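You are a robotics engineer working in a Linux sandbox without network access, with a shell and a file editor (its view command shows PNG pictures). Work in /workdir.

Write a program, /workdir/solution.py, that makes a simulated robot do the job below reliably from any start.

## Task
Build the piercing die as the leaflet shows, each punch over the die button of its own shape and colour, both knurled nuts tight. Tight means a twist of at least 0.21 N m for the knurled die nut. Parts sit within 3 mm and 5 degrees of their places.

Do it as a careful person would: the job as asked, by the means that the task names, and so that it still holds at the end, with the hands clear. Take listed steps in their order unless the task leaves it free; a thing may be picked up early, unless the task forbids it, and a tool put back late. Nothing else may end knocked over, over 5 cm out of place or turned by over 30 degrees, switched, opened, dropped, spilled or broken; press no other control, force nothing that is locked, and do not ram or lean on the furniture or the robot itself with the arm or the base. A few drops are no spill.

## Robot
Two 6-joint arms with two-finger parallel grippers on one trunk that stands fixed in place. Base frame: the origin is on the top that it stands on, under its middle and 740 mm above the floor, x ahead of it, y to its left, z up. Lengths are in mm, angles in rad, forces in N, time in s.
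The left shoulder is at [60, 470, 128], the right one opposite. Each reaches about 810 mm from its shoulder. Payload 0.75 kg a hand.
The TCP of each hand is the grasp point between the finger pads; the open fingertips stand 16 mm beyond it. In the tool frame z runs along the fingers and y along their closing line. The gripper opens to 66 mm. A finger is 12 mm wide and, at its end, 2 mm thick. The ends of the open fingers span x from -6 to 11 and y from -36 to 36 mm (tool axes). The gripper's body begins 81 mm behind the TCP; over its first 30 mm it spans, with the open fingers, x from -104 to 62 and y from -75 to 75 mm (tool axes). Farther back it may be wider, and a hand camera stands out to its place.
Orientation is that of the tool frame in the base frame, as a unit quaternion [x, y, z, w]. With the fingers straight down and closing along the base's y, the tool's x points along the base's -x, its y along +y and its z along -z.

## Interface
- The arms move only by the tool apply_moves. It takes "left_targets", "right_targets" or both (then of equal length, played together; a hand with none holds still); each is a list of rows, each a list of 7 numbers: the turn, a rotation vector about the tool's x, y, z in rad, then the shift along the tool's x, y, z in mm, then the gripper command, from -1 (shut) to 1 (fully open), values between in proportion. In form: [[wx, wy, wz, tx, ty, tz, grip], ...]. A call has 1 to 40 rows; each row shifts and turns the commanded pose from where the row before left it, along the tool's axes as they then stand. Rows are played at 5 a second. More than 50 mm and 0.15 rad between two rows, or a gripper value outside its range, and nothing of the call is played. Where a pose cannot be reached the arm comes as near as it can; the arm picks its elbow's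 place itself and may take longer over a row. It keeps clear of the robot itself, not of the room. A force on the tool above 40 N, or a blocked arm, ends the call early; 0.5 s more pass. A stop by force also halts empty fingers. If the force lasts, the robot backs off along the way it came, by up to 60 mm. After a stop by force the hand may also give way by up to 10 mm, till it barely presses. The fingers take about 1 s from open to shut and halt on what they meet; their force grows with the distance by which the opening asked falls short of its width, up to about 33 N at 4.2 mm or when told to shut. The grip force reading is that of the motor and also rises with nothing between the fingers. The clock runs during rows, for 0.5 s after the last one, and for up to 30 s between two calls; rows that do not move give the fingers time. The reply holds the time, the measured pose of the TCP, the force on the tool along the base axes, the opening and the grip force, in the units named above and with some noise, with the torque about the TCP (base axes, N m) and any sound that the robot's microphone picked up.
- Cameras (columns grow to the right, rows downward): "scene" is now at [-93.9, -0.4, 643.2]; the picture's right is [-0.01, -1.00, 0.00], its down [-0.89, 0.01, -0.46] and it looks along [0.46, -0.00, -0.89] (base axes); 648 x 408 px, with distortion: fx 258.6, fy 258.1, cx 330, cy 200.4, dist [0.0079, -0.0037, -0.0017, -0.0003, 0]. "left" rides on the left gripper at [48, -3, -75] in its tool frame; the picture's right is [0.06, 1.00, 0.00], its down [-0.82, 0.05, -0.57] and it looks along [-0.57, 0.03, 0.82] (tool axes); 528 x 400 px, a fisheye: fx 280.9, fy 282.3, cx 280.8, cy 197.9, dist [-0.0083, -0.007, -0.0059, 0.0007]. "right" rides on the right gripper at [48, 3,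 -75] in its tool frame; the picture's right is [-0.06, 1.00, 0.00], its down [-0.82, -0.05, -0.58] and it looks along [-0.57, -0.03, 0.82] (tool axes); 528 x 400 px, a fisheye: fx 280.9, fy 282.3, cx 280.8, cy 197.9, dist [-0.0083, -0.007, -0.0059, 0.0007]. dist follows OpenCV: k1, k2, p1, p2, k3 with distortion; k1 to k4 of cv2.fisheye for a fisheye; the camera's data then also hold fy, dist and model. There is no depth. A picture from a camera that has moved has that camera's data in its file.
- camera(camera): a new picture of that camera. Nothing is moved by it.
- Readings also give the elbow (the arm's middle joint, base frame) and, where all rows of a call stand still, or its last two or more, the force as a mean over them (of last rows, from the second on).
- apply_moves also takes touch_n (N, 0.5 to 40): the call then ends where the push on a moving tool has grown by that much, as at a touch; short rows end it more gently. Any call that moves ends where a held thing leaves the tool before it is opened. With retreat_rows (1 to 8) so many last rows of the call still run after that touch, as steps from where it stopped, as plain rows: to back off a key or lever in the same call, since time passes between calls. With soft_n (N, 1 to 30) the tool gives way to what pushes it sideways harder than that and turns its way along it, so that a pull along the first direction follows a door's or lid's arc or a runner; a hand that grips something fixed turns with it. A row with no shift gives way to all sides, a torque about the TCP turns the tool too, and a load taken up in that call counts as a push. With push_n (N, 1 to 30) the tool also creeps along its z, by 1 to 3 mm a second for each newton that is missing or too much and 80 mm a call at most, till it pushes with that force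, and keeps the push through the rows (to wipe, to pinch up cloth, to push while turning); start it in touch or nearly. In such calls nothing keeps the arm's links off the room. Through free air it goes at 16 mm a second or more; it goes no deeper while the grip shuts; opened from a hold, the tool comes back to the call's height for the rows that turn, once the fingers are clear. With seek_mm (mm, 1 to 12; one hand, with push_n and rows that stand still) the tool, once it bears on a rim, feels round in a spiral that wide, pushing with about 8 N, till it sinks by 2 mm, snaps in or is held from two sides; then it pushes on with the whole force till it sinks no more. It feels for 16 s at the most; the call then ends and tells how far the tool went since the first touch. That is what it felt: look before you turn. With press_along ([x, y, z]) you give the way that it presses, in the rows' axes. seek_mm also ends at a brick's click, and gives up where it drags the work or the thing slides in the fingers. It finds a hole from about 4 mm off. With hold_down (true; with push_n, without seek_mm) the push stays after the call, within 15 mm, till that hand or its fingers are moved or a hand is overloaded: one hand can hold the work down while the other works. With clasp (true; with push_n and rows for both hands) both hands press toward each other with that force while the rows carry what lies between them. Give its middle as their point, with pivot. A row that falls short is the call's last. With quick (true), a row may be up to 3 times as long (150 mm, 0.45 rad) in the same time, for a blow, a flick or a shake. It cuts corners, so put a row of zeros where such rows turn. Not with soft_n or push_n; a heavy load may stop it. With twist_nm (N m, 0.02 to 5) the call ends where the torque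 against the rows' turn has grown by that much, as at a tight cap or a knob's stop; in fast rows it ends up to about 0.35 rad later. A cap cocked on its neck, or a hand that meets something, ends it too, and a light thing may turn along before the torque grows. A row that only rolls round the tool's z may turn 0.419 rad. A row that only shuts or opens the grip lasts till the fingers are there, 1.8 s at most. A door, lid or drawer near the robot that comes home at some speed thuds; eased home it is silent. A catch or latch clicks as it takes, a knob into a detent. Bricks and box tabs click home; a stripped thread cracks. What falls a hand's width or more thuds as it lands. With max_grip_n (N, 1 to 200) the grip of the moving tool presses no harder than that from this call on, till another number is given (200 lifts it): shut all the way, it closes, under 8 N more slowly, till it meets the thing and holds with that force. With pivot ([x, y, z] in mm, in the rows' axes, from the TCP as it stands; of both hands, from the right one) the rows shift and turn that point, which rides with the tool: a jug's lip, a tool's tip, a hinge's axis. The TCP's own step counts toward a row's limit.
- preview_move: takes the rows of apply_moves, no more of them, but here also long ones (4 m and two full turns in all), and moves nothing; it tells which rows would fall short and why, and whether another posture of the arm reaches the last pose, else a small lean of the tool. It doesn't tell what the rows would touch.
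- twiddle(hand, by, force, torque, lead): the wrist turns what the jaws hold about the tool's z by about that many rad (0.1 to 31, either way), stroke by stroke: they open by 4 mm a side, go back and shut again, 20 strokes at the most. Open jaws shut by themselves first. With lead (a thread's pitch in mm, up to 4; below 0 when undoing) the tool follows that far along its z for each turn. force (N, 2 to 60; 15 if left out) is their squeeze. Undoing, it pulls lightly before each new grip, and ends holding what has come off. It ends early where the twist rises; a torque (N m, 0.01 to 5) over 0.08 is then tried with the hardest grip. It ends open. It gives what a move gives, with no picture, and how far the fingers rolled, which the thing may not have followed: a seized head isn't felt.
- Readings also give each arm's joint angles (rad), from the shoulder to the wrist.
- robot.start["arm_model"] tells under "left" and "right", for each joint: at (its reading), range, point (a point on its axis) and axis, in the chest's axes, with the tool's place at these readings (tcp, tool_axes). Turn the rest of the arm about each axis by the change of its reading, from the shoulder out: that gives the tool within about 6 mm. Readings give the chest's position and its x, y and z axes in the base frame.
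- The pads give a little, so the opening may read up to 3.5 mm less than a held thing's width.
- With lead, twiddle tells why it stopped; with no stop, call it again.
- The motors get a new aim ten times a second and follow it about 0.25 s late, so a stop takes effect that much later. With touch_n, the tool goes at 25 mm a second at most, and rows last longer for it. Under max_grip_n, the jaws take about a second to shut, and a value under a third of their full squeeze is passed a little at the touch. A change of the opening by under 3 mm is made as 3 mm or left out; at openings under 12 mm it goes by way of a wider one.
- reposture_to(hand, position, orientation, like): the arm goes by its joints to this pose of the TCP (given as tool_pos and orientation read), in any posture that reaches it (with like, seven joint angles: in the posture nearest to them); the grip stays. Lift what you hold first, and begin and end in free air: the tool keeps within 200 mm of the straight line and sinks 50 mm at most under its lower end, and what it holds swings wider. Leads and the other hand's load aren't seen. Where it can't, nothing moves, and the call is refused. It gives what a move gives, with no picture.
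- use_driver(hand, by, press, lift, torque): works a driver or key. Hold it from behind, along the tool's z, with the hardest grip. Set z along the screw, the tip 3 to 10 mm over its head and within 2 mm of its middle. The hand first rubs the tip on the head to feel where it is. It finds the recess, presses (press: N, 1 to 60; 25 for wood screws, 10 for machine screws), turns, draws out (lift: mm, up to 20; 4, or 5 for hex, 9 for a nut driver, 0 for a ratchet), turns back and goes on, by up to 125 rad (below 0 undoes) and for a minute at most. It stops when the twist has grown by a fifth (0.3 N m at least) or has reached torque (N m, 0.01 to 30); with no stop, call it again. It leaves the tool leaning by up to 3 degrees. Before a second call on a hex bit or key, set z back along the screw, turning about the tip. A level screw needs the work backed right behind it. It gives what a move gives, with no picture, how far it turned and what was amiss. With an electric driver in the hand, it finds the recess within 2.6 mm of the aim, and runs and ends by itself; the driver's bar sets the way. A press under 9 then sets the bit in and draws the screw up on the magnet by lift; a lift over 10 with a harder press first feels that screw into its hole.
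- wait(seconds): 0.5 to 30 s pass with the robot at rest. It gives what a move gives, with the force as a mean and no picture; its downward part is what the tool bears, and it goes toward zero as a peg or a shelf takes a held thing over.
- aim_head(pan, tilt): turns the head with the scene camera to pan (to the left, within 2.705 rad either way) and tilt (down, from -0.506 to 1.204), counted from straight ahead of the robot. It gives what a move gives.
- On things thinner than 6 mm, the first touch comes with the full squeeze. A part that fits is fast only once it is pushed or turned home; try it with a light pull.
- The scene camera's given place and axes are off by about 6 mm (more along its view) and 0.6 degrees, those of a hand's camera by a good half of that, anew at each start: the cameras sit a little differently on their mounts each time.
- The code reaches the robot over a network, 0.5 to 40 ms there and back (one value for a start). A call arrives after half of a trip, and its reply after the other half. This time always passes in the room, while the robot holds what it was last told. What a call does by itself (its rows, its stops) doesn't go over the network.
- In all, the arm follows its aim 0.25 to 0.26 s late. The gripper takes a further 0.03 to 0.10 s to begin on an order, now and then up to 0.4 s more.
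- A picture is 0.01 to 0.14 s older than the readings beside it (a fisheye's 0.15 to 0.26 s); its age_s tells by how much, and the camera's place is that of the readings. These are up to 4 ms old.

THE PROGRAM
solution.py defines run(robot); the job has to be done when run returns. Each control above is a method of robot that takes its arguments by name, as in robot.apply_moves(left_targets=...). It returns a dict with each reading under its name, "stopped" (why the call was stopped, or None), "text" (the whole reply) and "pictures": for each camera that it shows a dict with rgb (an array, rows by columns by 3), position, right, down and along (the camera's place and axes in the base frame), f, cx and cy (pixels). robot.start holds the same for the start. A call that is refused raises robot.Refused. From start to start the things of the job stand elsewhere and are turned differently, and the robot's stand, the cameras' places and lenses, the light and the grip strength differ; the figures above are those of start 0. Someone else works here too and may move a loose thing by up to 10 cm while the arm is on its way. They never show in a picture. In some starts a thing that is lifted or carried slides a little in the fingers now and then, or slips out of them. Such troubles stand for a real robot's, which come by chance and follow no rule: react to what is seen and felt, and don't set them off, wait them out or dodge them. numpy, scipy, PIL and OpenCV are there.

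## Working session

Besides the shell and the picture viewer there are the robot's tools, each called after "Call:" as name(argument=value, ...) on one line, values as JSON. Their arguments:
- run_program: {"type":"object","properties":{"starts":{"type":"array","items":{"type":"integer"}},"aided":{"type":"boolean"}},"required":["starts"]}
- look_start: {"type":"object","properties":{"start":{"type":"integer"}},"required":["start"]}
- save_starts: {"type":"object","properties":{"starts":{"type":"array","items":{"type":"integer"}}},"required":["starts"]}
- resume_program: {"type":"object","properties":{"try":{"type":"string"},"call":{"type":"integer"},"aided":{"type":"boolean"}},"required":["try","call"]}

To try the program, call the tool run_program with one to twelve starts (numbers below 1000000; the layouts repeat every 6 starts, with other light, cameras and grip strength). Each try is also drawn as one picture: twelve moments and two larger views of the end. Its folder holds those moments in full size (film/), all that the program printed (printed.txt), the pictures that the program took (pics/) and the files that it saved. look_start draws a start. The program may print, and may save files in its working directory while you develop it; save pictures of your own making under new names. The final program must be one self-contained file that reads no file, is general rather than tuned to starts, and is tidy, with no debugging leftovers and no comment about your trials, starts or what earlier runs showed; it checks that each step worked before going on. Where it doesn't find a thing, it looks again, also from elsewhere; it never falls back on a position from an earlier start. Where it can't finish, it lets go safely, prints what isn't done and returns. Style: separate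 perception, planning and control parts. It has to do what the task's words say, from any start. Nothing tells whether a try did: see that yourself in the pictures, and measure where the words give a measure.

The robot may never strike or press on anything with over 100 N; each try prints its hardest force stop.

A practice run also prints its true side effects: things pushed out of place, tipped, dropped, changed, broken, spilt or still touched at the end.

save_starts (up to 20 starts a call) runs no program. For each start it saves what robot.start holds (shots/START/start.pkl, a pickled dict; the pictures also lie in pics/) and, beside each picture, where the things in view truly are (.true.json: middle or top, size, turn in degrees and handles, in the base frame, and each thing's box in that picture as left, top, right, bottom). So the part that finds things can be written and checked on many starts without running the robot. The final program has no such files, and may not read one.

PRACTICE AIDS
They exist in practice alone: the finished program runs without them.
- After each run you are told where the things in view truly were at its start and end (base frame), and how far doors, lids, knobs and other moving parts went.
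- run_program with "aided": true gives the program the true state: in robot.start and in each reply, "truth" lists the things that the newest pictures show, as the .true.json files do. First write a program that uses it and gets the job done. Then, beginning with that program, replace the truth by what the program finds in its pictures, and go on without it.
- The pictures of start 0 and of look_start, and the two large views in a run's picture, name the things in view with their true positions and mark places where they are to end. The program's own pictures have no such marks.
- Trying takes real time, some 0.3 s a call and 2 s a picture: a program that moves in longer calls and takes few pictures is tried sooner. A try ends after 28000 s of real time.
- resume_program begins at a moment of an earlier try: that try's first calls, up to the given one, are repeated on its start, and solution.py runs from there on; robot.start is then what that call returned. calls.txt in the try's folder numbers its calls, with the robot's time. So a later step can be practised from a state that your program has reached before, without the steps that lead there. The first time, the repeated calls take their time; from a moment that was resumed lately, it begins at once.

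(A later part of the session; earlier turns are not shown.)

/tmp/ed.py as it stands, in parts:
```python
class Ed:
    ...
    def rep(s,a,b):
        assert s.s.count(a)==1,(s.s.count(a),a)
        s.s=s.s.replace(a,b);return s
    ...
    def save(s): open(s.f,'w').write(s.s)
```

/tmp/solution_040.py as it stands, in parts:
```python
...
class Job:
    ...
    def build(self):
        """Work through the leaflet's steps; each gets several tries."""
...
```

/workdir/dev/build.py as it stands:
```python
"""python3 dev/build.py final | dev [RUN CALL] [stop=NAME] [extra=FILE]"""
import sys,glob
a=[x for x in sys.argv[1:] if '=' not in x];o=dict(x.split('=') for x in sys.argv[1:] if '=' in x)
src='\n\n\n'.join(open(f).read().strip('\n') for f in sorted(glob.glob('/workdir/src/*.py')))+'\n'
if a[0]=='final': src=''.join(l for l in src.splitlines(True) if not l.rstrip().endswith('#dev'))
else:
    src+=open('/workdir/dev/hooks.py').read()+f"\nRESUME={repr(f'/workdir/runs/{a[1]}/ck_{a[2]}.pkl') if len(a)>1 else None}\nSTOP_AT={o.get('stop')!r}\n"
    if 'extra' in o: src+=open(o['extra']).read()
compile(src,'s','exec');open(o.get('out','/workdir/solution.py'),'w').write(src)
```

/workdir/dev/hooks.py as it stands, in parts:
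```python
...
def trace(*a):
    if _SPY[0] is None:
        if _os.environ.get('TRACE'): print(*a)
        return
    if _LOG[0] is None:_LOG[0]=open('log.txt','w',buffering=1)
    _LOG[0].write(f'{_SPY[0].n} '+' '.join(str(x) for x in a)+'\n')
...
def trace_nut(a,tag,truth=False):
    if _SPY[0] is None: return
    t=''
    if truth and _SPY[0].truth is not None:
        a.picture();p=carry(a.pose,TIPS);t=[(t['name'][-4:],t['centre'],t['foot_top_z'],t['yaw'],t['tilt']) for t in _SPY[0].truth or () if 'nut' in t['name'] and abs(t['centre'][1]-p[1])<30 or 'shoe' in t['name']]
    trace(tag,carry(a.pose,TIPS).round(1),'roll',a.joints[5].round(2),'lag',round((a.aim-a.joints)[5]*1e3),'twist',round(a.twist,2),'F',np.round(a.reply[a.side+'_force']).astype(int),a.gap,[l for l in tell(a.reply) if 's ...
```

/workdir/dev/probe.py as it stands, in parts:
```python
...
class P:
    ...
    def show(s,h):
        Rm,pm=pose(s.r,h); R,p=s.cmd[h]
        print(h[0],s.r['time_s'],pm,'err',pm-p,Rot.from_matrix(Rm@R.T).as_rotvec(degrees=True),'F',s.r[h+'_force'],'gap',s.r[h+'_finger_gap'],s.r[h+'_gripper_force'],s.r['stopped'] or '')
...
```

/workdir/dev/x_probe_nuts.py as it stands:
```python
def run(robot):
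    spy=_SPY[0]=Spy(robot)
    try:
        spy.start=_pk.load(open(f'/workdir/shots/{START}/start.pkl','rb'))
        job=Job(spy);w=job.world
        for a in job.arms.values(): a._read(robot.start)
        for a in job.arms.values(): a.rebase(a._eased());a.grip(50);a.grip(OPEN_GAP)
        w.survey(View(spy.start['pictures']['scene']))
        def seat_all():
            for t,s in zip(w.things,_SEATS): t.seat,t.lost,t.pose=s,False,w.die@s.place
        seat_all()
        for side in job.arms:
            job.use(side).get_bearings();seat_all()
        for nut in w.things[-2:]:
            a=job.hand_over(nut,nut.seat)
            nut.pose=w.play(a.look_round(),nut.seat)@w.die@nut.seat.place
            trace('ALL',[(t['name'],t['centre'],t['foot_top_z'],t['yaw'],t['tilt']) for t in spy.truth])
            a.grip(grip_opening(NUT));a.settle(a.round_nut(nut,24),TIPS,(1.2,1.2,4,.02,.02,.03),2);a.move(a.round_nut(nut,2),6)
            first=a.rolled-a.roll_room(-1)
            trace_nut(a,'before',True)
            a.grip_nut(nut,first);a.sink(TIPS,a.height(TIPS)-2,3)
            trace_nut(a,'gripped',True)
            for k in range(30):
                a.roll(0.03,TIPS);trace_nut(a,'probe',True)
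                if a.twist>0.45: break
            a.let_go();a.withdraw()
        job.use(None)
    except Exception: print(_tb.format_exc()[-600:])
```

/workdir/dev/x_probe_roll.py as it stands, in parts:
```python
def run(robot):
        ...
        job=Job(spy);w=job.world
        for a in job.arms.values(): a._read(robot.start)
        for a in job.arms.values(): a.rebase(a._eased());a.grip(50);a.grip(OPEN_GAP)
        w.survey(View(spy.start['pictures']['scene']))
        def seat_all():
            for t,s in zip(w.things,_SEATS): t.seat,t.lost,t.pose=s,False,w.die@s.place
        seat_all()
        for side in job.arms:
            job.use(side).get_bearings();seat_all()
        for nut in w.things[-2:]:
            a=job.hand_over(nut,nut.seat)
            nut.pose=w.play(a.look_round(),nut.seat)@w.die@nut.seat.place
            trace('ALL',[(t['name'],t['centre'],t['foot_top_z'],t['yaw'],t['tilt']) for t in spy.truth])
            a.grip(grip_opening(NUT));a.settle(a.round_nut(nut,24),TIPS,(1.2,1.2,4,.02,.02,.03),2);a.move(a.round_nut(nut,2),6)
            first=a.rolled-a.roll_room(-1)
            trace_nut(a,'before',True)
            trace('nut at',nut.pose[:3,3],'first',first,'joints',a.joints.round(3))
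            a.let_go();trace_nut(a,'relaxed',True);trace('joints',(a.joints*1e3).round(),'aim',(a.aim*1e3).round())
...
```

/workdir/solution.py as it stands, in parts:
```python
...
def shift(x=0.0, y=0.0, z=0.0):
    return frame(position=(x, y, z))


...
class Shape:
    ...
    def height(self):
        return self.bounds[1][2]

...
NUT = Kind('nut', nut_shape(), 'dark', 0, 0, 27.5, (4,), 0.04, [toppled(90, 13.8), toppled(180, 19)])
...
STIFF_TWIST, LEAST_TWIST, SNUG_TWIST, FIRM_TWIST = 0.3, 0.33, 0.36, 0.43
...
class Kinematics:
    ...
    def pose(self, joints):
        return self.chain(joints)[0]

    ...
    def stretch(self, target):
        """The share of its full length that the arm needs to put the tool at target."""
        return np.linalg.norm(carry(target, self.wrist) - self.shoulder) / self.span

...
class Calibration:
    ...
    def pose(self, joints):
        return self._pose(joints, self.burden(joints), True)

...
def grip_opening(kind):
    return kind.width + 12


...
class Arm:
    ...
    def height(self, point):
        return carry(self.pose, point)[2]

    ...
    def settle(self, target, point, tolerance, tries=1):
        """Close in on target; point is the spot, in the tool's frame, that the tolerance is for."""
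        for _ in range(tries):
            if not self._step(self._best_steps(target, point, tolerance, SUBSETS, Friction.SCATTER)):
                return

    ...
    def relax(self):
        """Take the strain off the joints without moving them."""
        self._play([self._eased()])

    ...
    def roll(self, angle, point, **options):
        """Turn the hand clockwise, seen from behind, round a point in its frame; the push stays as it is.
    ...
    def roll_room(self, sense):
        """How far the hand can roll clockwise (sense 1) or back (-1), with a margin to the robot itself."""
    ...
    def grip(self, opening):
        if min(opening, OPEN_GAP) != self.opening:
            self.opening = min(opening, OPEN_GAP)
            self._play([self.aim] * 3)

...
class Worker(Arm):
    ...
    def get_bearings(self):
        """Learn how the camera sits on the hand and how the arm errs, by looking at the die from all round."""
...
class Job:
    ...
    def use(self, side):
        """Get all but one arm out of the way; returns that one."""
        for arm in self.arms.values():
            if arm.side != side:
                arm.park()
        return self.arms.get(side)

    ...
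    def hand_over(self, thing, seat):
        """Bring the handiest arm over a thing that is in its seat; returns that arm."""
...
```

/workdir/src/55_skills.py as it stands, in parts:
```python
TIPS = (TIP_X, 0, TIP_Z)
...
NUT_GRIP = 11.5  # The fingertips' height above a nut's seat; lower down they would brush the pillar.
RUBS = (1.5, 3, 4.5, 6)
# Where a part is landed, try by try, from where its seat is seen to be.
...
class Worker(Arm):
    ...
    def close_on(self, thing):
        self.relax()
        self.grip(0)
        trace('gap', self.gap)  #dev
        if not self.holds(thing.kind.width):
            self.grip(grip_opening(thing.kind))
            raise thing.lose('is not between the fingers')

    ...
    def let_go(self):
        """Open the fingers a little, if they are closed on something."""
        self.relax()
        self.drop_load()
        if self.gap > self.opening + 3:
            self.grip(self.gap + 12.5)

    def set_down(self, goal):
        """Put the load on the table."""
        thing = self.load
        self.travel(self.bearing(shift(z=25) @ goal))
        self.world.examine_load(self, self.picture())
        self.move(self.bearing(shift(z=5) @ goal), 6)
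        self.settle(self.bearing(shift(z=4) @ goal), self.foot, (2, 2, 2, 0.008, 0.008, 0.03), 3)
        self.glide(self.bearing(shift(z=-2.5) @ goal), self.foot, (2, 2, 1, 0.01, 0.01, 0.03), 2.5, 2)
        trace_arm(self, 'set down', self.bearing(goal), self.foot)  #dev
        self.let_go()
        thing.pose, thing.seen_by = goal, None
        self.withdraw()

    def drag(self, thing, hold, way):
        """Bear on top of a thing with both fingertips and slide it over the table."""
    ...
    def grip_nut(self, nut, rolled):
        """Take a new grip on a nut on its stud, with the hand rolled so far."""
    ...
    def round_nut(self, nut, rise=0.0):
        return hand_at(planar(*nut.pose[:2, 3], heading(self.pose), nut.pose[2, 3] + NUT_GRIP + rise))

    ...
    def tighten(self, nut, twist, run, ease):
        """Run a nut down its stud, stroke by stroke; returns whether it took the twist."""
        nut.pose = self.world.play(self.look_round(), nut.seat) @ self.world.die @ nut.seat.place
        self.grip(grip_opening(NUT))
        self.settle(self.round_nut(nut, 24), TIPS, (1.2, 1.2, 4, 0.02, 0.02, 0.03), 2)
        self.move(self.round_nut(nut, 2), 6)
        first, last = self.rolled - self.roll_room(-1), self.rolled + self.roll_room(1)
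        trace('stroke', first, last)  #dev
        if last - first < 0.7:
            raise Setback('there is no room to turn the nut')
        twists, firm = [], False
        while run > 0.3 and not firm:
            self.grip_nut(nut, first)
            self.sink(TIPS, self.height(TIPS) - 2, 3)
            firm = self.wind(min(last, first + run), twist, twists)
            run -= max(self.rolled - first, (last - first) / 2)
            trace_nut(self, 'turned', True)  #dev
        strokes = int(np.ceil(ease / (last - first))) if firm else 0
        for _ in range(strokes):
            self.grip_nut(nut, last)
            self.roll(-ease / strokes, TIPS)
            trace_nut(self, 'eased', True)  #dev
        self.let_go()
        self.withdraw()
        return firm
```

```bash
cd /workdir; cp /tmp/solution_040.py solution.py; d=$(ls -d runs/*_start59 | tail -1); echo $d; grep -v "ALL\|fit#" $d/log.txt | sed -E "s/ +/ /g; s/\.0\b//g" | cut -c1-230 | head -70; ls $d/pics | grep png | sort -n | tail -6
```

```text
runs/045_start59
1 rebase [] [ 1. 1.1 0.1 -0.2 -0. -0.1]
4 rebase [] [ 1.5 -1.2 -0.3 0.3 -0.2 0.2]
34 lost aim ['stops so far: 1, the hardest at 40 N', 'stopped in row 15 (left hand): the force on the tool passed its limit at 40 N (the readings are from after the stop); the commanded pose is now the measured one']
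35 rebase ['stops so far: 1, the hardest at 40 N'] [ 1.6 -0.4 17.3 0.2 2.2 0. ]
36 rebase ['stops so far: 1, the hardest at 40 N'] [ 0.6 0. 5.9 0. 1. -0.1]
37 lost aim ['stops so far: 2, the hardest at 40 N', 'stopped in row 9 (left hand): the force on the tool passed its limit at 40 N (the readings are from after the stop); the commanded pose is now the measured one']
38 rebase ['stops so far: 2, the hardest at 40 N'] [ 1. -0.6 18.4 0.1 2.1 0. ]
39 rebase ['stops so far: 2, the hardest at 40 N'] [ 0.4 -0.2 5.5 0. 1. -0.1]
40 lost aim ['stops so far: 3, the hardest at 40 N', 'stopped in row 5 (left hand): the force on the tool passed its limit at 40 N (the readings are from after the stop); the commanded pose is now the measured one']
41 rebase ['stops so far: 3, the hardest at 40 N'] [ 1.2 -0.4 17.9 0.1 2.1 0.1]
42 rebase ['stops so far: 3, the hardest at 40 N'] [ 0.4 -0.2 5.3 0. 1. -0.1]
2287_left.png
2290_left.png
2293_left.png
2296_left.png
2299_left.png
2302_left.png
```

```bash
cd /workdir; python3 - <<'E'
for f in ('dev/x_probe_roll.py','dev/x_probe_nuts.py'):
    s=open(f).read()
    s=s.replace("""            job.use(side).get_bearings();seat_all()
""","""            for k in range(4):
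                try: job.use(side);break
                except Setback as e: trace('SETBACK use',e)
            try: job.use(side).get_bearings()
            except Setback as e: trace('SETBACK bearings',e,job.arms[side].kinematics.stretch(job.arms[side].pose),show(job.arms[side].pose))
            seat_all()
""")
    open(f,'w').write(s)
E
python3 dev/build.py dev extra=dev/x_probe_roll.py; echo "START=59" >> solution.py; sed -n 1520,1580p /tmp/solution_040.py
```

```text
        return max(0.0, self.shortfall(points, TRANSIT_MARGIN) + TRANSIT_HEADROOM, TRANSIT_FLOOR - points[:, 2].min())


def posture(calibration, target, spare=0.1):
    """The joints that put the tool at target with so much of their ranges to spare, or None."""
    kinematics = calibration.kinematics
    if kinematics.stretch(target) > 0.985:
        return None
    joints = calibration.solve(target, kinematics.seed(target))
    if joints is None or np.abs(joints[3]) > 1.3 or joints[4] < 0.2:
        return None
    low, high = kinematics.limits[:, 0] + spare, kinematics.limits[:, 1] - spare
    return joints if (joints > low).all() and (joints < high).all() else None


def drawn_in(calibration, pose, stretch=0.96):
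    """The pose, moved toward the shoulder until the arm needs no more than that share of its length."""
    kinematics = calibration.kinematics
    inward = (kinematics.shoulder - pose[:3, 3]) * (1, 1, 0)
    for _ in range(30):
        if kinematics.stretch(pose) > stretch:
            pose = shift(*(0.015 * inward)) @ pose
    return pose


def unwound(kinematics, pose, last_roll):
    """The pose, rolled back if the wrist would pass the end of its range on its way from last_roll."""
    roll = last_roll + wrap(kinematics.seed(pose)[ROLL] - last_roll)
    return pose @ turn(z=kinematics.sense * (np.clip(roll, -2.88, 2.88) - roll))


def swing(calibration, postures):
    """The tool's poses as the joints go evenly through some postures."""
    poses = []
    for start, end in zip(postures, postures[1:]):
        count = int(np.ceil(np.abs((end - start) / (0.055, 0.06, 0.07, 0.1, 0.1, 0.11)).max() + 1e-6))
        poses += [calibration.pose(start + (end - start) * k / count) for k in range(1, count + 1)]
    return poses


def routes(calibration, start, target, chart, points):
    """Ways for the tool from start to target: straight up, across by the joints, straight down."""
    clear = [shift(z=chart.lift(pose, points)) @ pose for pose in (start, target)]
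    rolls = [calibration.kinematics.seed(pose)[ROLL] for pose in clear]
    room = min(25, min(pole_gap(carry(pose, points)) for pose in (start, target)) - 2)
    for detour, (rise, stretch) in product((0, 70, 140), ((0, 0.985), (25, 0.96), (55, 0.96), (95, 0.96), (25, 0.85),
                                                         (70, 0.85), (70, 0.75), (130, 0.8))):
        top = max(pose[2, 3] for pose in clear) + rise
        raised = [drawn_in(calibration, shift(x=detour * (pose[0, 3] < 150), z=top - pose[2, 3] if rise else 0) @ pose,
                           stretch) for pose in clear]
        raised = [unwound(calibration.kinematics, pose, roll) for pose, roll in zip(raised, rolls)]
        postures = [posture(calibration, pose, spare) for pose, spare in zip(raised, (0, 0.1))]
        if any(joints is None or abs(joints[ROLL] - roll) > np.pi for joints, roll in zip(postures, rolls)):
            continue
        across = between(clear[0], raised[0]) + swing(calibration, postures) + between(raised[1], clear[1])
        swept = [carry(pose, points) for pose in across]
        if all(chart.shortfall(at, TRANSIT_MARGIN - 3) < 6 - TRANSIT_HEADROOM and pole_gap(at) > room for at in swept):
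            poses = [start, *between(start, clear[0], 15), *across, *between(clear[1], target, 15)]
            yield [pose for before, pose in zip(poses, poses[1:])
                   if not np.allclose(before, pose, atol=2e-3)] or [target]
```

Call:
resume_program(try="040_start59", call=2193, aided=true)

```text
start 59: the program ran to its end; ended at 2659 s after 81 calls; force stops 0; side effects: none; picture: runs/046_start59/film.png
truly, at the start (base frame, mm): die pillar middle [230.0, 305.0, 56.0], turned -90.0 degrees; die pillar middle [230.0, 267.0, 56.0], turned -90.0 degrees; round die button middle [130.0, 223.0, 10.0], turned -88.0 degrees; diamond die button middle [165.0, 109.0, 10.0], turned -118.0 degrees; cross die button middle [172.0, 165.0, 10.0], turned -122.0 degrees; bronze stripper middle [34.0, 195.0, 5.0], turned -76.0 degrees; pillar spring middle [77.0, 63.0, 23.0], turned -88.0 degrees; pillar spring middle [44.0, -78.0, 23.0], turned -71.0 degrees; punch plate middle [147.0, -305.0, 23.0], turned -75.0 degrees; round piercing punch middle [230.0, 185.0, 30.0], turned -90.0 degrees; diamond piercing punch middle [230.0, 143.0, 30.0], turned -90.0 degrees; cross piercing punch middle [230.0, 227.0, 30.0], turned -90.0 degrees; top shoe middle [270.0, -261.0, 17.0], turned -104.0 degrees; knurled die nut middle [24.0, -179.0, 10.0], turned 85.0 degrees; knurled die nut middle [29.0, -316.0, 10.0], turned 109.0 degrees; leaflet middle [472.0, -13.0, 133.0], turned -85.0 degrees
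truly, at the end (base frame, mm): die pillar middle [159.0, -135.0, 55.0], turned -121.0 degrees; die pillar middle [161.0, 35.0, 55.0], turned -82.0 degrees; bronze stripper middle [160.0, -50.0, 40.0], turned -90.0 degrees; pillar spring middle [161.0, 35.0, 45.0], turned -163.0 degrees; pillar spring middle [159.0, -135.0, 45.0], turned -71.0 degrees; punch plate middle [160.0, -50.0, 90.0], turned -91.0 degrees; top shoe middle [160.0, -50.0, 105.0], turned -91.0 degrees; knurled die nut middle [161.0, 8.0, 110.0], turned -36.0 degrees; knurled die nut middle [160.0, -108.0, 110.0], turned -125.0 degrees; screw carton middle [545.0, 410.0, 30.0], turned -85.0 degrees; leaflet middle [472.0, -13.0, 133.0], turned -85.0 degrees
```

```bash
cd /workdir; cp /tmp/solution_040.py solution.py; d=$(ls -d runs/*_start59 | tail -1); echo $d; grep -v "ALL\|fit#" $d/log.txt | sed -E "s/ +/ /g; s/\.0\b//g; s/\('shoe[^)]*\), //" | cut -c1-200 | head -70; ls $d/pics | grep png | sort -n | tail -6
```

```text
runs/046_start59
1 rebase [] [ 1. 1.1 0.1 -0.2 -0. -0.1]
4 rebase [] [ 1.5 -1.2 -0.3 0.3 -0.2 0.2]
32 pins [31.95 20.71]
61 pins [61.21 48.77]
72 before [161.6 7.6 116.2] roll -0.17 lag 2 twist -0 F [ 1 -6 7] 39 [(' nut', [161, 8, 111], [101, 120], -36, 0)]
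72 nut at [162.19 8.85 101. ] first -2.528916006497682 joints [ 1.37 0.48 1.19 0.01 1.49 -0.17]
74 relaxed [159.8 8. 116.5] roll -0.17 lag 0 twist 0.02 F [-1 6 -4] 39 [(' nut', [161, 8, 111], [101, 120], -36, 0)]
74 joints [1366. 482. 1194. 14. 1497. -173.] aim [1365. 458. 1185. 15. 1498. -173.]
76 rolled [197.1 21.7 117.2] roll 2.47 lag 58 twist -0.81 F [19 7 10] 38.9 [(' nut', [155, 7, 111], [101, 122], -35, 3)]
76 joints [1307. 482. 1192. -42. 1555. 2471.] aim [1359. 458. 1185. 15. 1526. 2529.]
2331_right.png
2336_left.png
2342_left.png
2344_left.png
2346_left.png
2347_scene.png
```

```bash
cd /workdir; python3 - <<'E'
import cv2,numpy as np
d='runs/046_start59/pics/'
a=[cv2.imread(d+n) for n in('2344_left.png','2346_left.png')]
s=cv2.imread(d+'2347_scene.png')[60:300,180:497]
cv2.imwrite('/tmp/roll_cmp.png',np.vstack([np.hstack(a),cv2.resize(s,(1056,800),interpolation=cv2.INTER_CUBIC)]))
E
grep -n "def hand_points" -A22 solution.py; grep -n "def pole_gap" -A8 solution.py; grep -n "def robot_shape" -A14 solution.py
```

```text
1470:def hand_points(gap):
1471-    """Points on the outside of the hand, in the tool's frame."""
1472-    points = [box_points(spans, 12) for spans in HAND_BOXES]
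1473-    for z in np.arange(16, -70, -4.0):
1474-        x0, x1, y0, y1 = (np.interp(-z, -FINGER_SECTIONS[:, 0], column) for column in FINGER_SECTIONS.T[1:])
1475-        for side in SIDES:
1476-            points.append(box_points(((x0, x1), (y0 + gap / 2, y1 + gap / 2), (z, z)), 6) * (1, side, 1))
1477-    return np.vstack(points)
1478-
1479-
1480-def load_points(kind, held):
1481-    """Points on the outside of a held part, in the tool's frame."""
1482-    return carry(held, np.vstack([kind.shape.fixed_edges.points[::3], kind.shape.corners]))
1483-
1484-
1485-def pole_gap(points):
1486-    """How near some points come to the head's pole, which leans back."""
1487-    ahead = points[:, 0] - 24 + 0.12 * np.maximum(points[:, 2] - 80, 0)
1488-    return np.hypot(np.maximum(ahead, 0), np.maximum(np.abs(points[:, 1]) - 23, 0)).min()
1489-
1490-
1491-class Chart:
1492-    """How high things stand above each spot of the table.
1485:def pole_gap(points):
1486-    """How near some points come to the head's pole, which leans back."""
1487-    ahead = points[:, 0] - 24 + 0.12 * np.maximum(points[:, 2] - 80, 0)
1488-    return np.hypot(np.maximum(ahead, 0), np.maximum(np.abs(points[:, 1]) - 23, 0)).min()
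1489-
1490-
1491-class Chart:
1492-    """How high things stand above each spot of the table.
1493-
382:def robot_shape(shoulders):
383-    """The head's pole and the feet of the arms."""
384-    shape = Shape()
385-    shape.fill(polygon(104, 16), 0, 40)
386-    shape.fill(rectangle(72, 72), 0, 80)
387-    shape.hull([(x, y, 0) for x in (-26, 26) for y in (-24, 24)]
388-               + [(x, y, 400) for x in (-120, -45) for y in (-20, 20)])
389-    for x, y, _ in shoulders:
390-        shape.fill(rectangle(204, 204, 58, x, y), 0, 22)
391-        shape.fill(polygon(160, 16, x, y), 0, 170)
392-        shape.fill(rectangle(150, 110, x=x - 125, y=y), 0, 90)
393-    return shape
394-
395-
396-@lru_cache(maxsize=128)
```

View /tmp/roll_cmp.png

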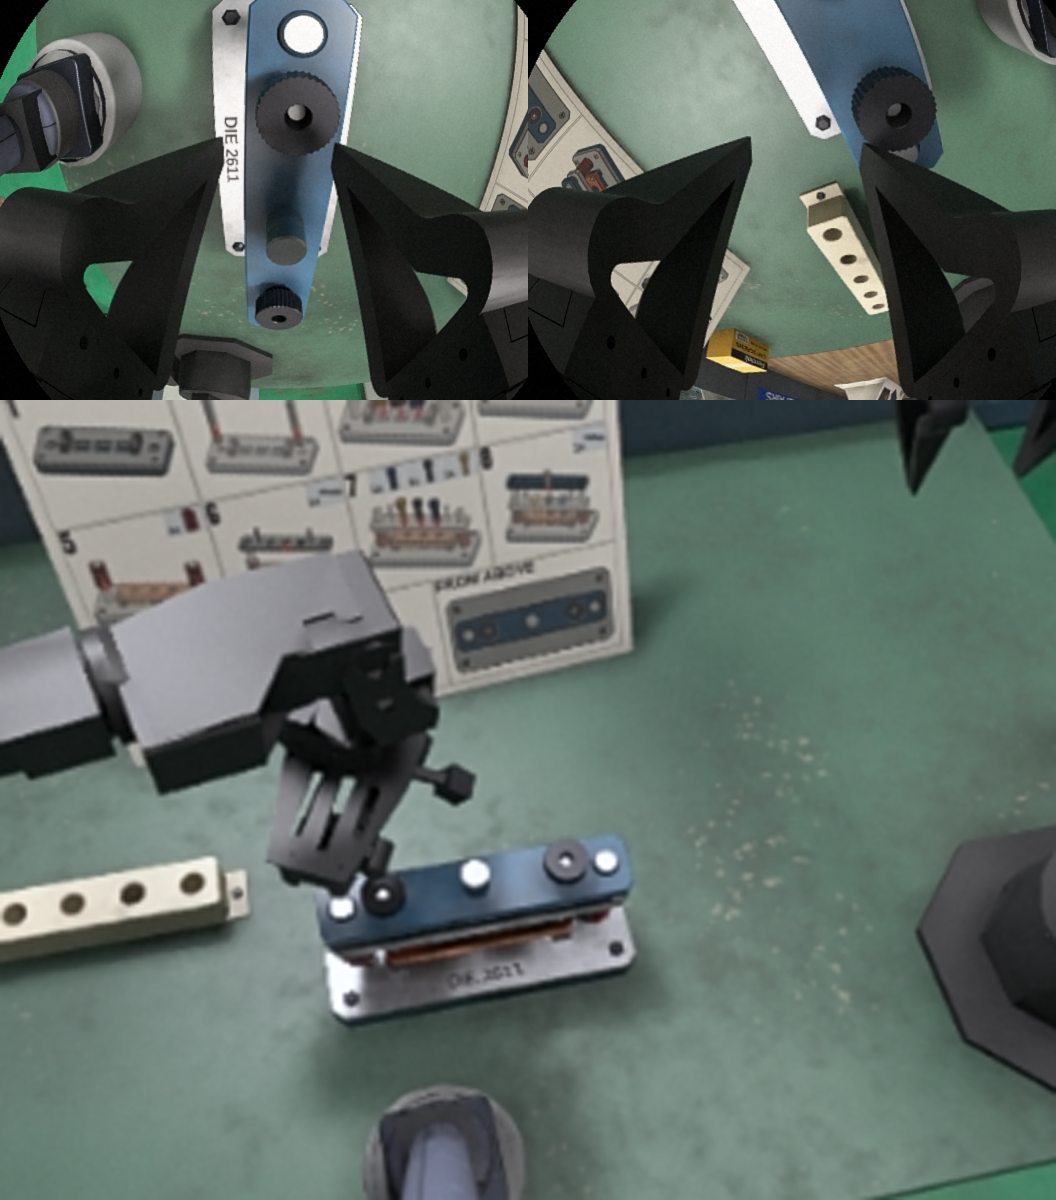

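```bash
cd /workdir/dev; python3 - <<'E'
from ed import Ed
Ed('55_skills.py').rep("""RUBS = (1.5""","""NUT_OPENING = 54  # The jaws roll back round a nut so far apart; a finger that grazed its knurl would catch.
RUBS = (1.5""").rep("""        self.let_go()
        if self.height(TIPS) < nut.pose[2, 3] + NUT_GRIP - 2:
            self.settle(self.round_nut(nut), TIPS, (1.5, 1.5, 1, 0.03, 0.03, 0.05), 2)
""","""        self.let_go()
        if self.height(TIPS) < nut.pose[2, 3] + NUT_GRIP - 2:
            self.settle(self.round_nut(nut), TIPS, (1.5, 1.5, 1, 0.03, 0.03, 0.05), 2)
        self.grip(NUT_OPENING)
""").rep("""        self.grip(grip_opening(NUT))
""","""        self.grip(NUT_OPENING)
""").save()
s=open('x_probe_nuts.py').read()
s=s.replace("a.grip(grip_opening(NUT))","a.grip(NUT_OPENING)").replace("            a.grip_nut(nut,first);","""            last=a.rolled+a.roll_room(1);trace('nut at',nut.pose[:3,3],first,last)
            for off in ((-3,0),(3,0),(0,-3),(0,3)):
                a.grip_nut(nut,last);trace_nut(a,'held')
                a.let_go();a.settle(shift(*off)@a.round_nut(nut,-1.5),TIPS,(.7,.7,1.2,.02,.02,.03),3);trace_nut(a,'offset')
                a.grip(NUT_OPENING);a.roll(first-a.rolled,TIPS);trace_nut(a,'rolled',True)
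            a.grip_nut(nut,first);""")
open('x_probe_wide.py','w').write(s)
E
cd ..; grep -n "def shoe_shape" -A14 /tmp/solution_040.py; grep -n "^FINGER_SECTIONS" -A4 /tmp/solution_040.py; python3 dev/build.py dev extra=dev/x_probe_wide.py; echo "START=59" >> solution.py
```

```text
363:def shoe_shape():
364-    shape = Shape(1.2, 36)
365-    shape.plate(202.3, 40, 5.6, 12)
366-    for side in (-1, 1):
367-        shape.rim(16.2, 11.3, side * PILLAR_X, label='bore')
368-        shape.rim(9.2, 11.3, side * STUD_X, label='bore')
369-    shape.rod(18.4, 12, 31.5)
370-    shape.rim(16.8, 32.6)
371-    return shape
372-
373-
374-def nut_shape():
375-    shape = Shape(1.2, roughness=0.15)
376-    shape.rod(27.4, 7.5, 19)
377-    shape.rim(8.6, 19, label='bore')
1437:FINGER_SECTIONS = np.array([(16, -1.6, 8.4, 0, 2.5), (-22, -16, 16.5, 3.7, 19), (-38, -22, 20, 5.3, 23),
1438-                            (-46, -27, 33, 5.5, 27), (-70, -27, 33, 5.5, 27)])
1439-HAND_BOXES = [((-33, 33), (-76, 76), (-115, -70)), ((-38, 38), (-40, 40), (-235, -115)),
1440-              ((38, 66), (-14, 14), (-100, -68)), ((-104, -33), (-30, 30), (-125, -81))]
1441-TRANSIT_MARGIN, TRANSIT_HEADROOM, TRANSIT_FLOOR = 14, 22, 55
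```

Call:
resume_program(try="040_start59", call=2193, aided=true)

```text
start 59: the program ran to its end; ended at 2689 s after 101 calls; force stops 0; side effects: pd nut is still touched; picture: runs/047_start59/film.png
truly, at the start (base frame, mm): die pillar middle [230.0, 305.0, 56.0], turned -90.0 degrees; die pillar middle [230.0, 267.0, 56.0], turned -90.0 degrees; round die button middle [130.0, 223.0, 10.0], turned -88.0 degrees; diamond die button middle [165.0, 109.0, 10.0], turned -118.0 degrees; cross die button middle [172.0, 165.0, 10.0], turned -122.0 degrees; bronze stripper middle [34.0, 195.0, 5.0], turned -76.0 degrees; pillar spring middle [77.0, 63.0, 23.0], turned -88.0 degrees; pillar spring middle [44.0, -78.0, 23.0], turned -71.0 degrees; punch plate middle [147.0, -305.0, 23.0], turned -75.0 degrees; round piercing punch middle [230.0, 185.0, 30.0], turned -90.0 degrees; diamond piercing punch middle [230.0, 143.0, 30.0], turned -90.0 degrees; cross piercing punch middle [230.0, 227.0, 30.0], turned -90.0 degrees; top shoe middle [270.0, -261.0, 17.0], turned -104.0 degrees; knurled die nut middle [24.0, -179.0, 10.0], turned 85.0 degrees; knurled die nut middle [29.0, -316.0, 10.0], turned 109.0 degrees; leaflet middle [472.0, -13.0, 133.0], turned -85.0 degrees
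truly, at the end (base frame, mm): die pillar middle [159.0, -135.0, 55.0], turned -121.0 degrees; die pillar middle [159.0, 35.0, 55.0], turned -82.0 degrees; bronze stripper middle [160.0, -50.0, 40.0], turned -90.0 degrees; pillar spring middle [159.0, 35.0, 45.0], turned -162.0 degrees; pillar spring middle [159.0, -135.0, 45.0], turned -71.0 degrees; punch plate middle [158.0, -50.0, 90.0], turned -90.0 degrees; top shoe middle [157.0, -50.0, 106.0], turned -90.0 degrees; knurled die nut middle [157.0, 8.0, 111.0], turned -35.0 degrees; knurled die nut middle [157.0, -108.0, 111.0], turned -124.0 degrees; leaflet middle [472.0, -13.0, 133.0], turned -85.0 degrees
Traceback (most recent call last):
  File "solution.py", line 2847, in run
    a.grip_nut(nut,last);trace_nut(a,'held')
    ~~~~~~~~~~^^^^^^^^^^
  File "solution.py", line 2445, in grip_nut
    self.close_on(nut)
    ~~~~~~~~~~~~~^^^^^
  File "solution.py", line 2225, in close_on
    raise thing.lose('is not between the fingers')
<run_path>.Setback: the nut is not between the fingers
```

```bash
cd /workdir; cp /tmp/solution_040.py solution.py; d=$(ls -d runs/*_start59 | tail -1); echo $d; grep -v "ALL\|fit#" $d/log.txt | sed -E "s/ +/ /g; s/\.0\b//g; s/\('shoe[^)]*\), //" | cut -c1-170 | head -90
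```

```text
runs/047_start59
1 rebase [] [ 1. 1.1 0.1 -0.2 -0. -0.1]
4 rebase [] [ 1.5 -1.2 -0.3 0.3 -0.2 0.2]
32 pins [32.09 23.6 ]
61 pins [68.88 59.69]
72 before [163. 9.9 114.2] roll -0.16 lag 2 twist 0.03 F [ 2 -4 7] 54 [(' nut', [161, 8, 111], [101, 120], -36, 0)]
73 nut at [162.19 8.85 101. ] -2.536051843646507 2.5639481563534927
79 round nut [ 0.19 -0.01 0.42] [-0.1 -0.1 -0. ] lead [ 0 -43 3 4 -8 0] F [ 4 -18 1]
81 gap 25.4
81 held [171.8 12.3 112.7] roll -2.55 lag -4 twist 0.07 F [1 6 1] 25.4 
86 offset [164.6 9.7 111.7] roll -2.53 lag 5 twist -0.05 F [6 5 5] 39.7 
89 rolled [150.7 5.3 107.1] roll 2.53 lag 7 twist -0.04 F [0 0 1] 53.8 [(' nut', [160, 8, 110], [101, 120], -36, 0)]
98 round nut [-1.42 0.01 -0.09] [0.4 0.1 0. ] lead [ -1 -47 4 4 -9 -2] F [ 3 -17 0]
100 gap 18.8
```

```bash
cd /workdir; cat > dev/t_nutcentre.py <<'E'
import sys,re,glob,os,pickle,numpy as np,subprocess
subprocess.run('python3 dev/build.py dev out=/tmp/sol_dev.py',shell=True)
G={'__name__':'sol'};exec(compile(open('/tmp/sol_dev.py').read(),'sol','exec'),G)
for run in sorted(glob.glob('runs/039_*')+glob.glob('runs/038_*')):
    cks=sorted(int(f.split('_')[-1][:-4]) for f in glob.glob(run+'/ck_*.pkl'))
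    job=G['_U'](open(f'{run}/ck_{cks[-1]}.pkl','rb')).load()
    nuts=[t.pose[:2,3] for t in job.world.things if t.kind.name=='nut']
    out={0:[],1:[]}
    for l in open(run+'/log.txt'):
        m=re.match(r'(\d+) wind \[(.*?)\] roll (\S+) lag (\S+) twist (\S+)',l)
        if m and float(m[5])<.2:
            p=np.array(m[2].split(),float)[:2];k=int(np.argmin([np.linalg.norm(p-n) for n in nuts]));out[k].append([*(p-nuts[k]),float(m[3])])
    s=run[5:]
    for k in out:
        a=np.array(out[k]);s+=' | '+' '.join('%+.0f,%+.0f'%tuple(a[abs(a[:,2]-r)<.5,:2].mean(0)) if (abs(a[:,2]-r)<.5).any() else '  -  ' for r in(-2.2,-1.1,0,1.1,2.2))+' max %.1f'%np.linalg.norm(a[:,:2],axis=1).max()
    print(s)
E
python3 dev/t_nutcentre.py; for r in 043_start54 044_start59 046_start59 047_start59; do echo $r; grep "fit#\|mount" runs/$r/log.txt | sed -E "s/ +/ /g" | cut -c1-100 | head -8;  grep "guide" runs/$r/log.txt| sed -E "s/ +/ /g"; done; grep -n "^class Calibration" -A100 /tmp/solution_040.py | cut -d- -f2-; grep -n "def sight_die" -A32 /tmp/solution_040.py | cut -d- -f2-;  grep -n "def find_mount" -A22 /tmp/solution_040.py | cut -d- -f2-
```

```text
038_start1004 | +2,+1 +2,+2 +1,+2 -0,+2 -0,+1 max 4.4 | -1,+1 -1,+2 +1,+3 +2,+2 +1,+1 max 6.1
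038_start1031 | +1,+0 +1,+1 +0,+1 -0,+1 -0,+0 max 3.6 | +0,+1 +0,+1 +0,+1 +1,+1 +1,+1 max 3.0
038_start1057 | -0,-1 -1,-0 +0,+0 +1,+0 +1,-0 max 3.1 | +0,-0 +0,-1 +0,-1 +1,-1 +1,-0 max 1.7
038_start1060 | +1,-0 +1,+0 +0,+1 -1,+0 -1,-0 max 2.3 | +1,-0 +0,-0 +0,+1 +0,+1 +1,+0 max 3.0
038_start2001 | -0,+0 -1,-0 -0,-1 +0,-1 +1,-0 max 2.7 | -1,-0 -1,-0 -1,+0 -0,+0 -0,+0 max 3.2
038_start2016 | +1,-1 +1,-1 +1,-1 +1,-0 +1,-0 max 2.6 | +1,+0 +1,-0 +0,-0 -0,+0 -0,+0 max 1.7
039_start36 | -0,+0 +0,-0 -1,-0 -1,+0 -1,+0 max 1.8 | -0,-1 -1,-2 +0,-2 +1,-1 +1,-0 max 2.9
039_start37 | -0,-0 -1,+0 -1,+1 +0,+1 +0,+1 max 1.9 | -0,-0 +0,-0 +0,+0 +0,+1 +0,+1 max 2.7
039_start38 | +1,-1 +1,-1 +0,-1 +1,-1 +1,-1 max 3.3 | +0,-1 +0,-1 +0,-1 +1,-1 +1,-1 max 2.3
039_start39 | +1,-1 +1,-1 +1,-0 +1,-0 +0,-0 max 2.1 | +1,-0 +1,-1 +1,-1 +1,-0 +1,-0 max 2.7
039_start40 | +0,+1 +0,+1 +0,+2 +0,+1 +0,+1 max 4.1 | +1,+0 +1,+1 +1,+1 +0,+1 +0,+0 max 2.0
039_start41 | +1,+0 +1,+1 +1,+2 -0,+1 -0,+0 max 4.2 | -0,+0 -0,+1 +0,+1 +0,+1 +0,+0 max 2.2
039_start42 | +2,+0 +2,-1 +0,-1 -0,-0 +0,+0 max 5.7 | +1,-1 +1,-1 +1,-1 +2,-1 +1,-1 max 3.6
039_start43 |   -   -0,-0 -1,-0 -2,+1 -1,+1 max 2.9 | -0,-0 -0,-1 +0,-1 +1,+0 +0,+0 max 2.2
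039_start44 | +1,+0 +1,+0 +0,-0 +1,-0 +1,-0 max 2.5 | +1,+0 +0,+0 +0,+0 +1,+1 +1,+1 max 2.8
039_start45 | +1,-1 +1,-1 +1,-1 +1,-0 +1,-0 max 2.1 | +1,+1 +1,+0 +1,+0 +1,+0 +1,+0 max 3.3
039_start46 | +0,-1 +0,-1 +0,-0 +0,-0 +0,+0 max 1.8 | +0,-0 +0,-0 +0,-0 +1,-0 +0,-0 max 3.5
039_start47 | +0,+1 +0,+0 +0,+0 +1,+0 +1,+1 max 2.0 | +0,+1 +0,+1 +1,+1 +1,+1 +1,+1 max 3.1
043_start54
17 fit#1 die 0.91 100 [ 4.6 3.7 1. 0.5 -0.3 1. ]
20 fit#2 die 0.91 202 [ 0. 0. -0.2 0.3 0.6 0.1]
23 fit#3 die 0.86 233 [ 0.4 0.3 -1.3 0. 1. 0.2]
26 fit#4 die 0.73 253 [ 0.4 -0.9 0.4 -0.2 -0. 0.1]
29 fit#5 die 0.87 103 [-0.6 0.3 -0.1 -0. -0. 0.2]
32 fit#6 die 0.93 212 [-0.4 -0.4 0.8 0.2 0. -0.1]
35 fit#7 die 0.92 177 [ 0. -0.1 -0.3 0. 0.1 -0. ]
46 fit#8 die 0.55 210 [17.6 -3.3 -3.3 -0.6 -1.7 1.2]
76 fit#16 guide punch plate 0.89 20 [ 0.2 0.1 0. -0. 0. -0.1]
133 fit#18 guide punch plate 0.0 0 [0. 0. 0. 0. 0. 0.]
044_start59
17 fit#1 die 0.76 118 [-3.4 -3.7 9.5 -1.6 -1. 3.3]
20 fit#2 die 0.71 192 [ 0.1 4.7 2.9 1.9 -0. 0.1]
23 fit#3 die 0.74 222 [ 2.2 0.9 -9.3 2.1 2.9 0.1]
26 fit#4 die 0.77 244 [ 1.5 -0.6 -0.4 -0.5 0.3 -0.1]
29 fit#5 die 0.78 98 [ 2.1 1.1 -0.1 0. 0.1 0.1]
35 fit#6 die 0.78 167 [-0.6 0.7 -4.5 0. -0.6 0.1]
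46 fit#7 die 0.7 193 [-8. 0.2 -1.6 -0.1 1. 5.3]
49 fit#8 die 0.88 201 [ 0.6 0.8 -2.2 0.9 0.2 -0.1]
69 fit#15 guide punch plate 0.38 17 [ 0. 0.5 0. -0. 0. -0. ]
046_start59
17 fit#1 die 0.78 118 [-3.3 -3.8 7. -1.2 -0.6 3.2]
20 fit#2 die 0.74 188 [ 0.4 5.5 3. 2.1 -0.2 0.1]
23 fit#3 die 0.72 223 [ 3.1 0.5 -6.5 1.6 2.3 0. ]
26 fit#4 die 0.82 234 [ 0.2 0.8 -5.6 1.1 0.2 -0.5]
29 fit#5 die 0.83 98 [2.3 0.1 0.1 0.1 0.1 0. ]
32 fit#6 die 0.63 166 [-1. 1.2 -5.4 0.3 -0.6 0.1]
43 fit#7 die 0.73 183 [-8.3 0.6 -0.4 -0.6 0.5 5.3]
46 fit#8 die 0.91 202 [ 0.4 0.8 -2.8 1. 0.2 -0.2]
66 fit#15 guide punch plate 0.24 17 [ 0. 0.3 -0. -0. 0. -0. ]
047_start59
17 fit#1 die 0.76 119 [-3.5 -4.4 6.4 -0.7 -0.9 3.1]
20 fit#2 die 0.71 191 [ 0.3 5.4 3.7 2.4 -0.8 0.2]
23 fit#3 die 0.65 224 [ 3.3 0.7 -5. 1.4 1.6 0.1]
26 fit#4 die 0.77 236 [ 1.8 1.5 -2. -0.1 0.3 0.1]
29 fit#5 die 0.82 100 [ 1.7 -0. 0. 0. 0. -0. ]
32 fit#6 die 0.69 167 [-0.7 0.9 -4.9 0.3 -0.3 -0. ]
43 fit#7 die 0.71 195 [-8.4 0.7 -2.3 0.3 0.5 5.3]
46 fit#8 die 0.89 198 [ 0.6 0.3 -0.9 0.6 -0.1 -0.2]
66 fit#15 guide punch plate 0.27 21 [-0.3 0.9 -0. -0. -0. 0.1]
1041:class Calibration:
    """Where the tool truly is, learnt from pictures of things whose place is known.

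    The unknowns are the joints' offsets, their give under the arm's weight, a twist
    at the arm's foot, one at the tool, and a small one that holds for the present visit only.
    """

    DOUBT = np.r_[0.025, 0.025, 0.025, 0.05, 0.05, 0.05, 1e-6, 0.001, 0.002, 0.008, 0.008, 1e-6,
                  7, 7, 1.0, 0.002, 0.002, 0.025, 1.2, 1.2, 2.0, 0.007, 0.007, 0.007,
                  0.35, 0.35, 0.35, 0.002, 0.002, 0.002]

    def __init__(self, kinematics, centre=np.eye(4)):
        self.kinematics, self.centre = kinematics, centre
        self.payload = 0.0
        self.values = np.zeros(len(self.DOUBT))
        self.covariance = np.diag(self.DOUBT ** 2)
        self.sightings = []
        self.visit = 0

    def burden(self, joints):
        return self.kinematics.burden(joints, self.payload)

    def _bend(self, burden):
        return self.values[:6] + self.values[6:12] * burden

    def _foot(self, present=True):
        return about(self.centre, self.values[12:18] + present * self.values[24:])

    def _pose(self, joints, burden, present):
        flange = self.kinematics.pose(joints + self._bend(burden))
        return self._foot(present) @ flange @ from_twist(self.values[18:24])

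    def pose(self, joints):
        return self._pose(joints, self.burden(joints), True)

    def solve(self, target, seed):
        """The readings at which the tool truly is at target, or None."""
        flange = invert(self._foot()) @ target @ invert(from_twist(self.values[18:24]))
        bent = self.kinematics.solve(flange, seed + self.values[:6])
        return None if bent is None else bent - self._bend(self.burden(bent - self.values[:6]))

    def _jacobian(self, joints, burden, pivot, present):
        pose, points, axes = self.kinematics.chain(joints + self._bend(burden))
        screws = np.vstack([np.cross(points, axes).T, axes.T])
        foot = adjoint(self.centre)
        return adjoint(invert(pivot)) @ np.hstack([screws, screws * burden, foot, adjoint(pose), foot * present])

    def motion(self, joints, pivot):
        """The tool's twist, in pivot's axes, per unit of each joint."""
        return self._jacobian(joints, self.burden(joints), pivot, True)[:, :6]

    def doubt(self, joints, pivot):
        """Covariance, in pivot's axes, of the error of pose(joints)."""
        jacobian = self._jacobian(joints, self.burden(joints), pivot, True)
        return jacobian @ self.covariance @ jacobian.T + spread(0.4, 0.4, 0.002, 0.002)

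    def new_visit(self):
        self.visit += 1
        self.values[24:] = 0
        self._refit()

    def learn(self, joints, tool, pivot, information):
        self.sightings.append(Sighting(joints, self.burden(joints), tool, pivot, information, self.visit))
        self.sightings = self.sightings[:10] + self.sightings[10:][-30:]
        self._refit()

    def _refit(self):
        for _ in range(3 if len(self.sightings) < 10 else 2):
            normal = np.diag(self.DOUBT ** -2.0)
            pull = -normal @ self.values
            for joints, burden, tool, pivot, information, visit in self.sightings:
                present = visit == self.visit
                slop = spread(0.25, 0.3, 0.0012, 0.0008) if present else spread(0.45, 0.5, 0.0025, 0.002)
                weight = information @ np.linalg.inv(np.eye(6) + slop @ information)
                miss = to_twist(invert(pivot) @ tool @ invert(self._pose(joints, burden, present)) @ pivot)
                if len(self.sightings) > 4:
                    weight = weight / max(1.0, miss @ weight @ miss / 25)
                jacobian = self._jacobian(joints, burden, pivot, present)
                normal += jacobian.T @ weight @ jacobian
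                pull += jacobian.T @ weight @ miss
            self.covariance = np.linalg.inv(normal)
            self.values += self.covariance @ pull


class Friction:
    """By how much each joint's command has to lead it.

    The lead is a sag plus a band on the side of travel; both grow with the joint's load.
    Columns: sag, sag per N m, band, band per N m.
    """

    USUAL_LOAD = np.array([0, 6.3, 3.7, 0, 0, 0])
    GUESS = np.array([[-2, 0, 2.8, 0], [-15, -6.5, 18, 3.5], [-3, -7, 7, 1],
                      [10, 0, 3.5, 0], [-1, -10, 4, 0], [-4, 0, 3.5, 0]]) * 1e-3
    DOUBT = np.array([[2, 0, 1, 0], [8, 2, 4, 1.2], [5, 3, 2, 1],
                      [6, 8, 1.5, 0], [5, 8, 1.5, 0], [4, 0, 1.5, 0]]) * 1e-3
    SCATTER = np.array([1.4, 2.0, 2.2, 2.0, 2.0, 2.2]) * 1e-3

    def __init__(self):
        self.values = self.GUESS.copy()
        self.covariance = np.array([np.diag(row ** 2) for row in self.DOUBT])
1326:    def sight_die(self, arm, picture):
        """Teach an arm where it truly is, from a picture that shows the die."""
        view, tool = arm.view(picture), arm.pose
        others = self.near(self.die)[1:]
        fit = locate(view, BASE.shape, self.die, arm.calibration.doubt(arm.joints, self.die), others)
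        if fit.quality < GOOD_FIT or fit.count < 40:
            return None
        arm.calibration.learn(arm.joints, self.die @ invert(fit.pose) @ tool, self.die, fit.information)
        arm.carry_load()
        return fit

    def weigh_pins(self, view):
        """Gather evidence on which of the die's long sides the pins are."""
        for k, die in enumerate((self.die, self.die @ turn(z=np.pi))):
            fit = align(view, BASE.shape, die, die, die, spread(0.3, 0.3, 0.001, 0.001), reaches=(2,))
            self.pin_scores[k] += np.sum(fit.scores.get('pin', 0))

    def orient_die(self):
        if self.pin_scores[1] > self.pin_scores[0]:
            self.die, self.pin_scores = self.die @ turn(z=np.pi), self.pin_scores[::-1]

    def examine(self, arm, picture, thing):
        """Find a resting thing near where it is believed to be; returns its pose as the arm reckons it, or None."""
        kind, view, pivot = thing.kind, arm.view(picture), frame(position=thing.middle)
        size = np.ptp(carry(thing.pose, kind.shape.corners), axis=0)[:2].max()
        may_turn = bool(kind.closings) if abs(thing.pose[2, 2]) > 0.9 else True
        spins = [0.0]
        if thing.seen_by == arm.side:
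            doubt = spread(1.5, 0, 0, min(0.04, 2 / size) * may_turn)
        else:
            doubt = spread(5, 0, 0, min(0.12, 8 / size) * may_turn)
            if kind.closings and thing.upright:
                spins = {1: [0.0, np.pi], 4: [0.0, -np.pi / 6, np.pi / 6]}.get(kind.turns, spins)
706:def find_mount(pictures, stated):
    """The camera's pose in the fingers' frame, from pictures (with their gaps) of the fingers."""
    mount, covariance = stated, spread(4, 5, 0, 0)
    for picture, gap in pictures * 2:
        whole, outlines = finger_shape(round(gap, 1)), Shape()
        outlines.pieces = whole.pieces
        fit = locate(View(picture, mount), outlines, np.eye(4), covariance)
        if fit.quality > 0.4:
            posterior = np.linalg.inv(np.linalg.inv(covariance) + fit.information)
            mount, covariance = invert(fit.pose) @ mount, posterior + spread(0.1, 0.1, 0, 0)
    return mount


# A tint is a stretch in (log red/green, log blue/green), both counted from the table's colour.
TINTS = {'table': ((0.02, 0.01), (-0.3, -0.1)), 'grey': ((0.11, 0.11), (0.2, 0.16)),
         'cream': ((0.16, 0.03), (0.25, -0.05)), 'red': ((0.6, 0.03), (1.5, 0.0)),
         'bronze': ((0.45, -0.19), (0.8, -0.42)), 'yellow': ((0.14, -0.16), (0.36, -0.6)),
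         'blue': ((-0.04, 0.19), (-0.22, 0.65))}
CELL = 2.5
GRID = np.stack(np.meshgrid(np.arange(-220, 520, CELL), np.arange(-620, 620, CELL), [0.0], indexing='ij'), -1)[:, :, 0]
BETWEEN_ARMS = np.abs(GRID[..., 1]) < 470
IN_FRONT = BETWEEN_ARMS & (GRID[..., 0] > -110)
WORKTOP = IN_FRONT & (GRID[..., 0] < 440)
```

```bash
cd /workdir/dev; python3 - <<'E'
from ed import Ed
Ed('55_skills.py').rep("""        self.let_go()
        if self.height(TIPS) < nut.pose[2, 3] + NUT_GRIP - 2:
            self.settle(self.round_nut(nut), TIPS, (1.5, 1.5, 1, 0.03, 0.03, 0.05), 2)
        self.grip(NUT_OPENING)
""","""        self.relax()
        self.grip(NUT_OPENING)
        if self.height(TIPS) < nut.pose[2, 3] + NUT_GRIP - 2:
            self.settle(self.round_nut(nut), TIPS, (1.5, 1.5, 1, 0.03, 0.03, 0.05), 2)
""").save()
s=open('x_probe_nuts.py').read()
i=s.index("            nut.pose=w.play");j=s.index("        job.use(None)")
s=s[:i]+"""            trace('RESULT',a.tighten(nut,FIRM_TWIST,90,0))
            a=job.hand_over(nut,nut.seat);trace('RESULT eased',a.tighten(nut,SNUG_TWIST,90,7))
            a=job.hand_over(nut,nut.seat);trace('RESULT again',a.tighten(nut,FIRM_TWIST,90,0))
"""+s[j:]
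open('x_probe_wide.py','w').write(s)
E
cd ..; diff -r /tmp/src_040 src; python3 dev/build.py dev extra=dev/x_probe_wide.py; echo "START=59" >> solution.py
```

```text
diff -r /tmp/src_040/55_skills.py src/55_skills.py
4a5
> NUT_OPENING = 54  # The jaws roll back round a nut so far apart; a finger that grazed its knurl would catch.
344c345,346
<         self.let_go()
---
>         self.relax()
>         self.grip(NUT_OPENING)
380c382
<         self.grip(grip_opening(NUT))
---
>         self.grip(NUT_OPENING)
```

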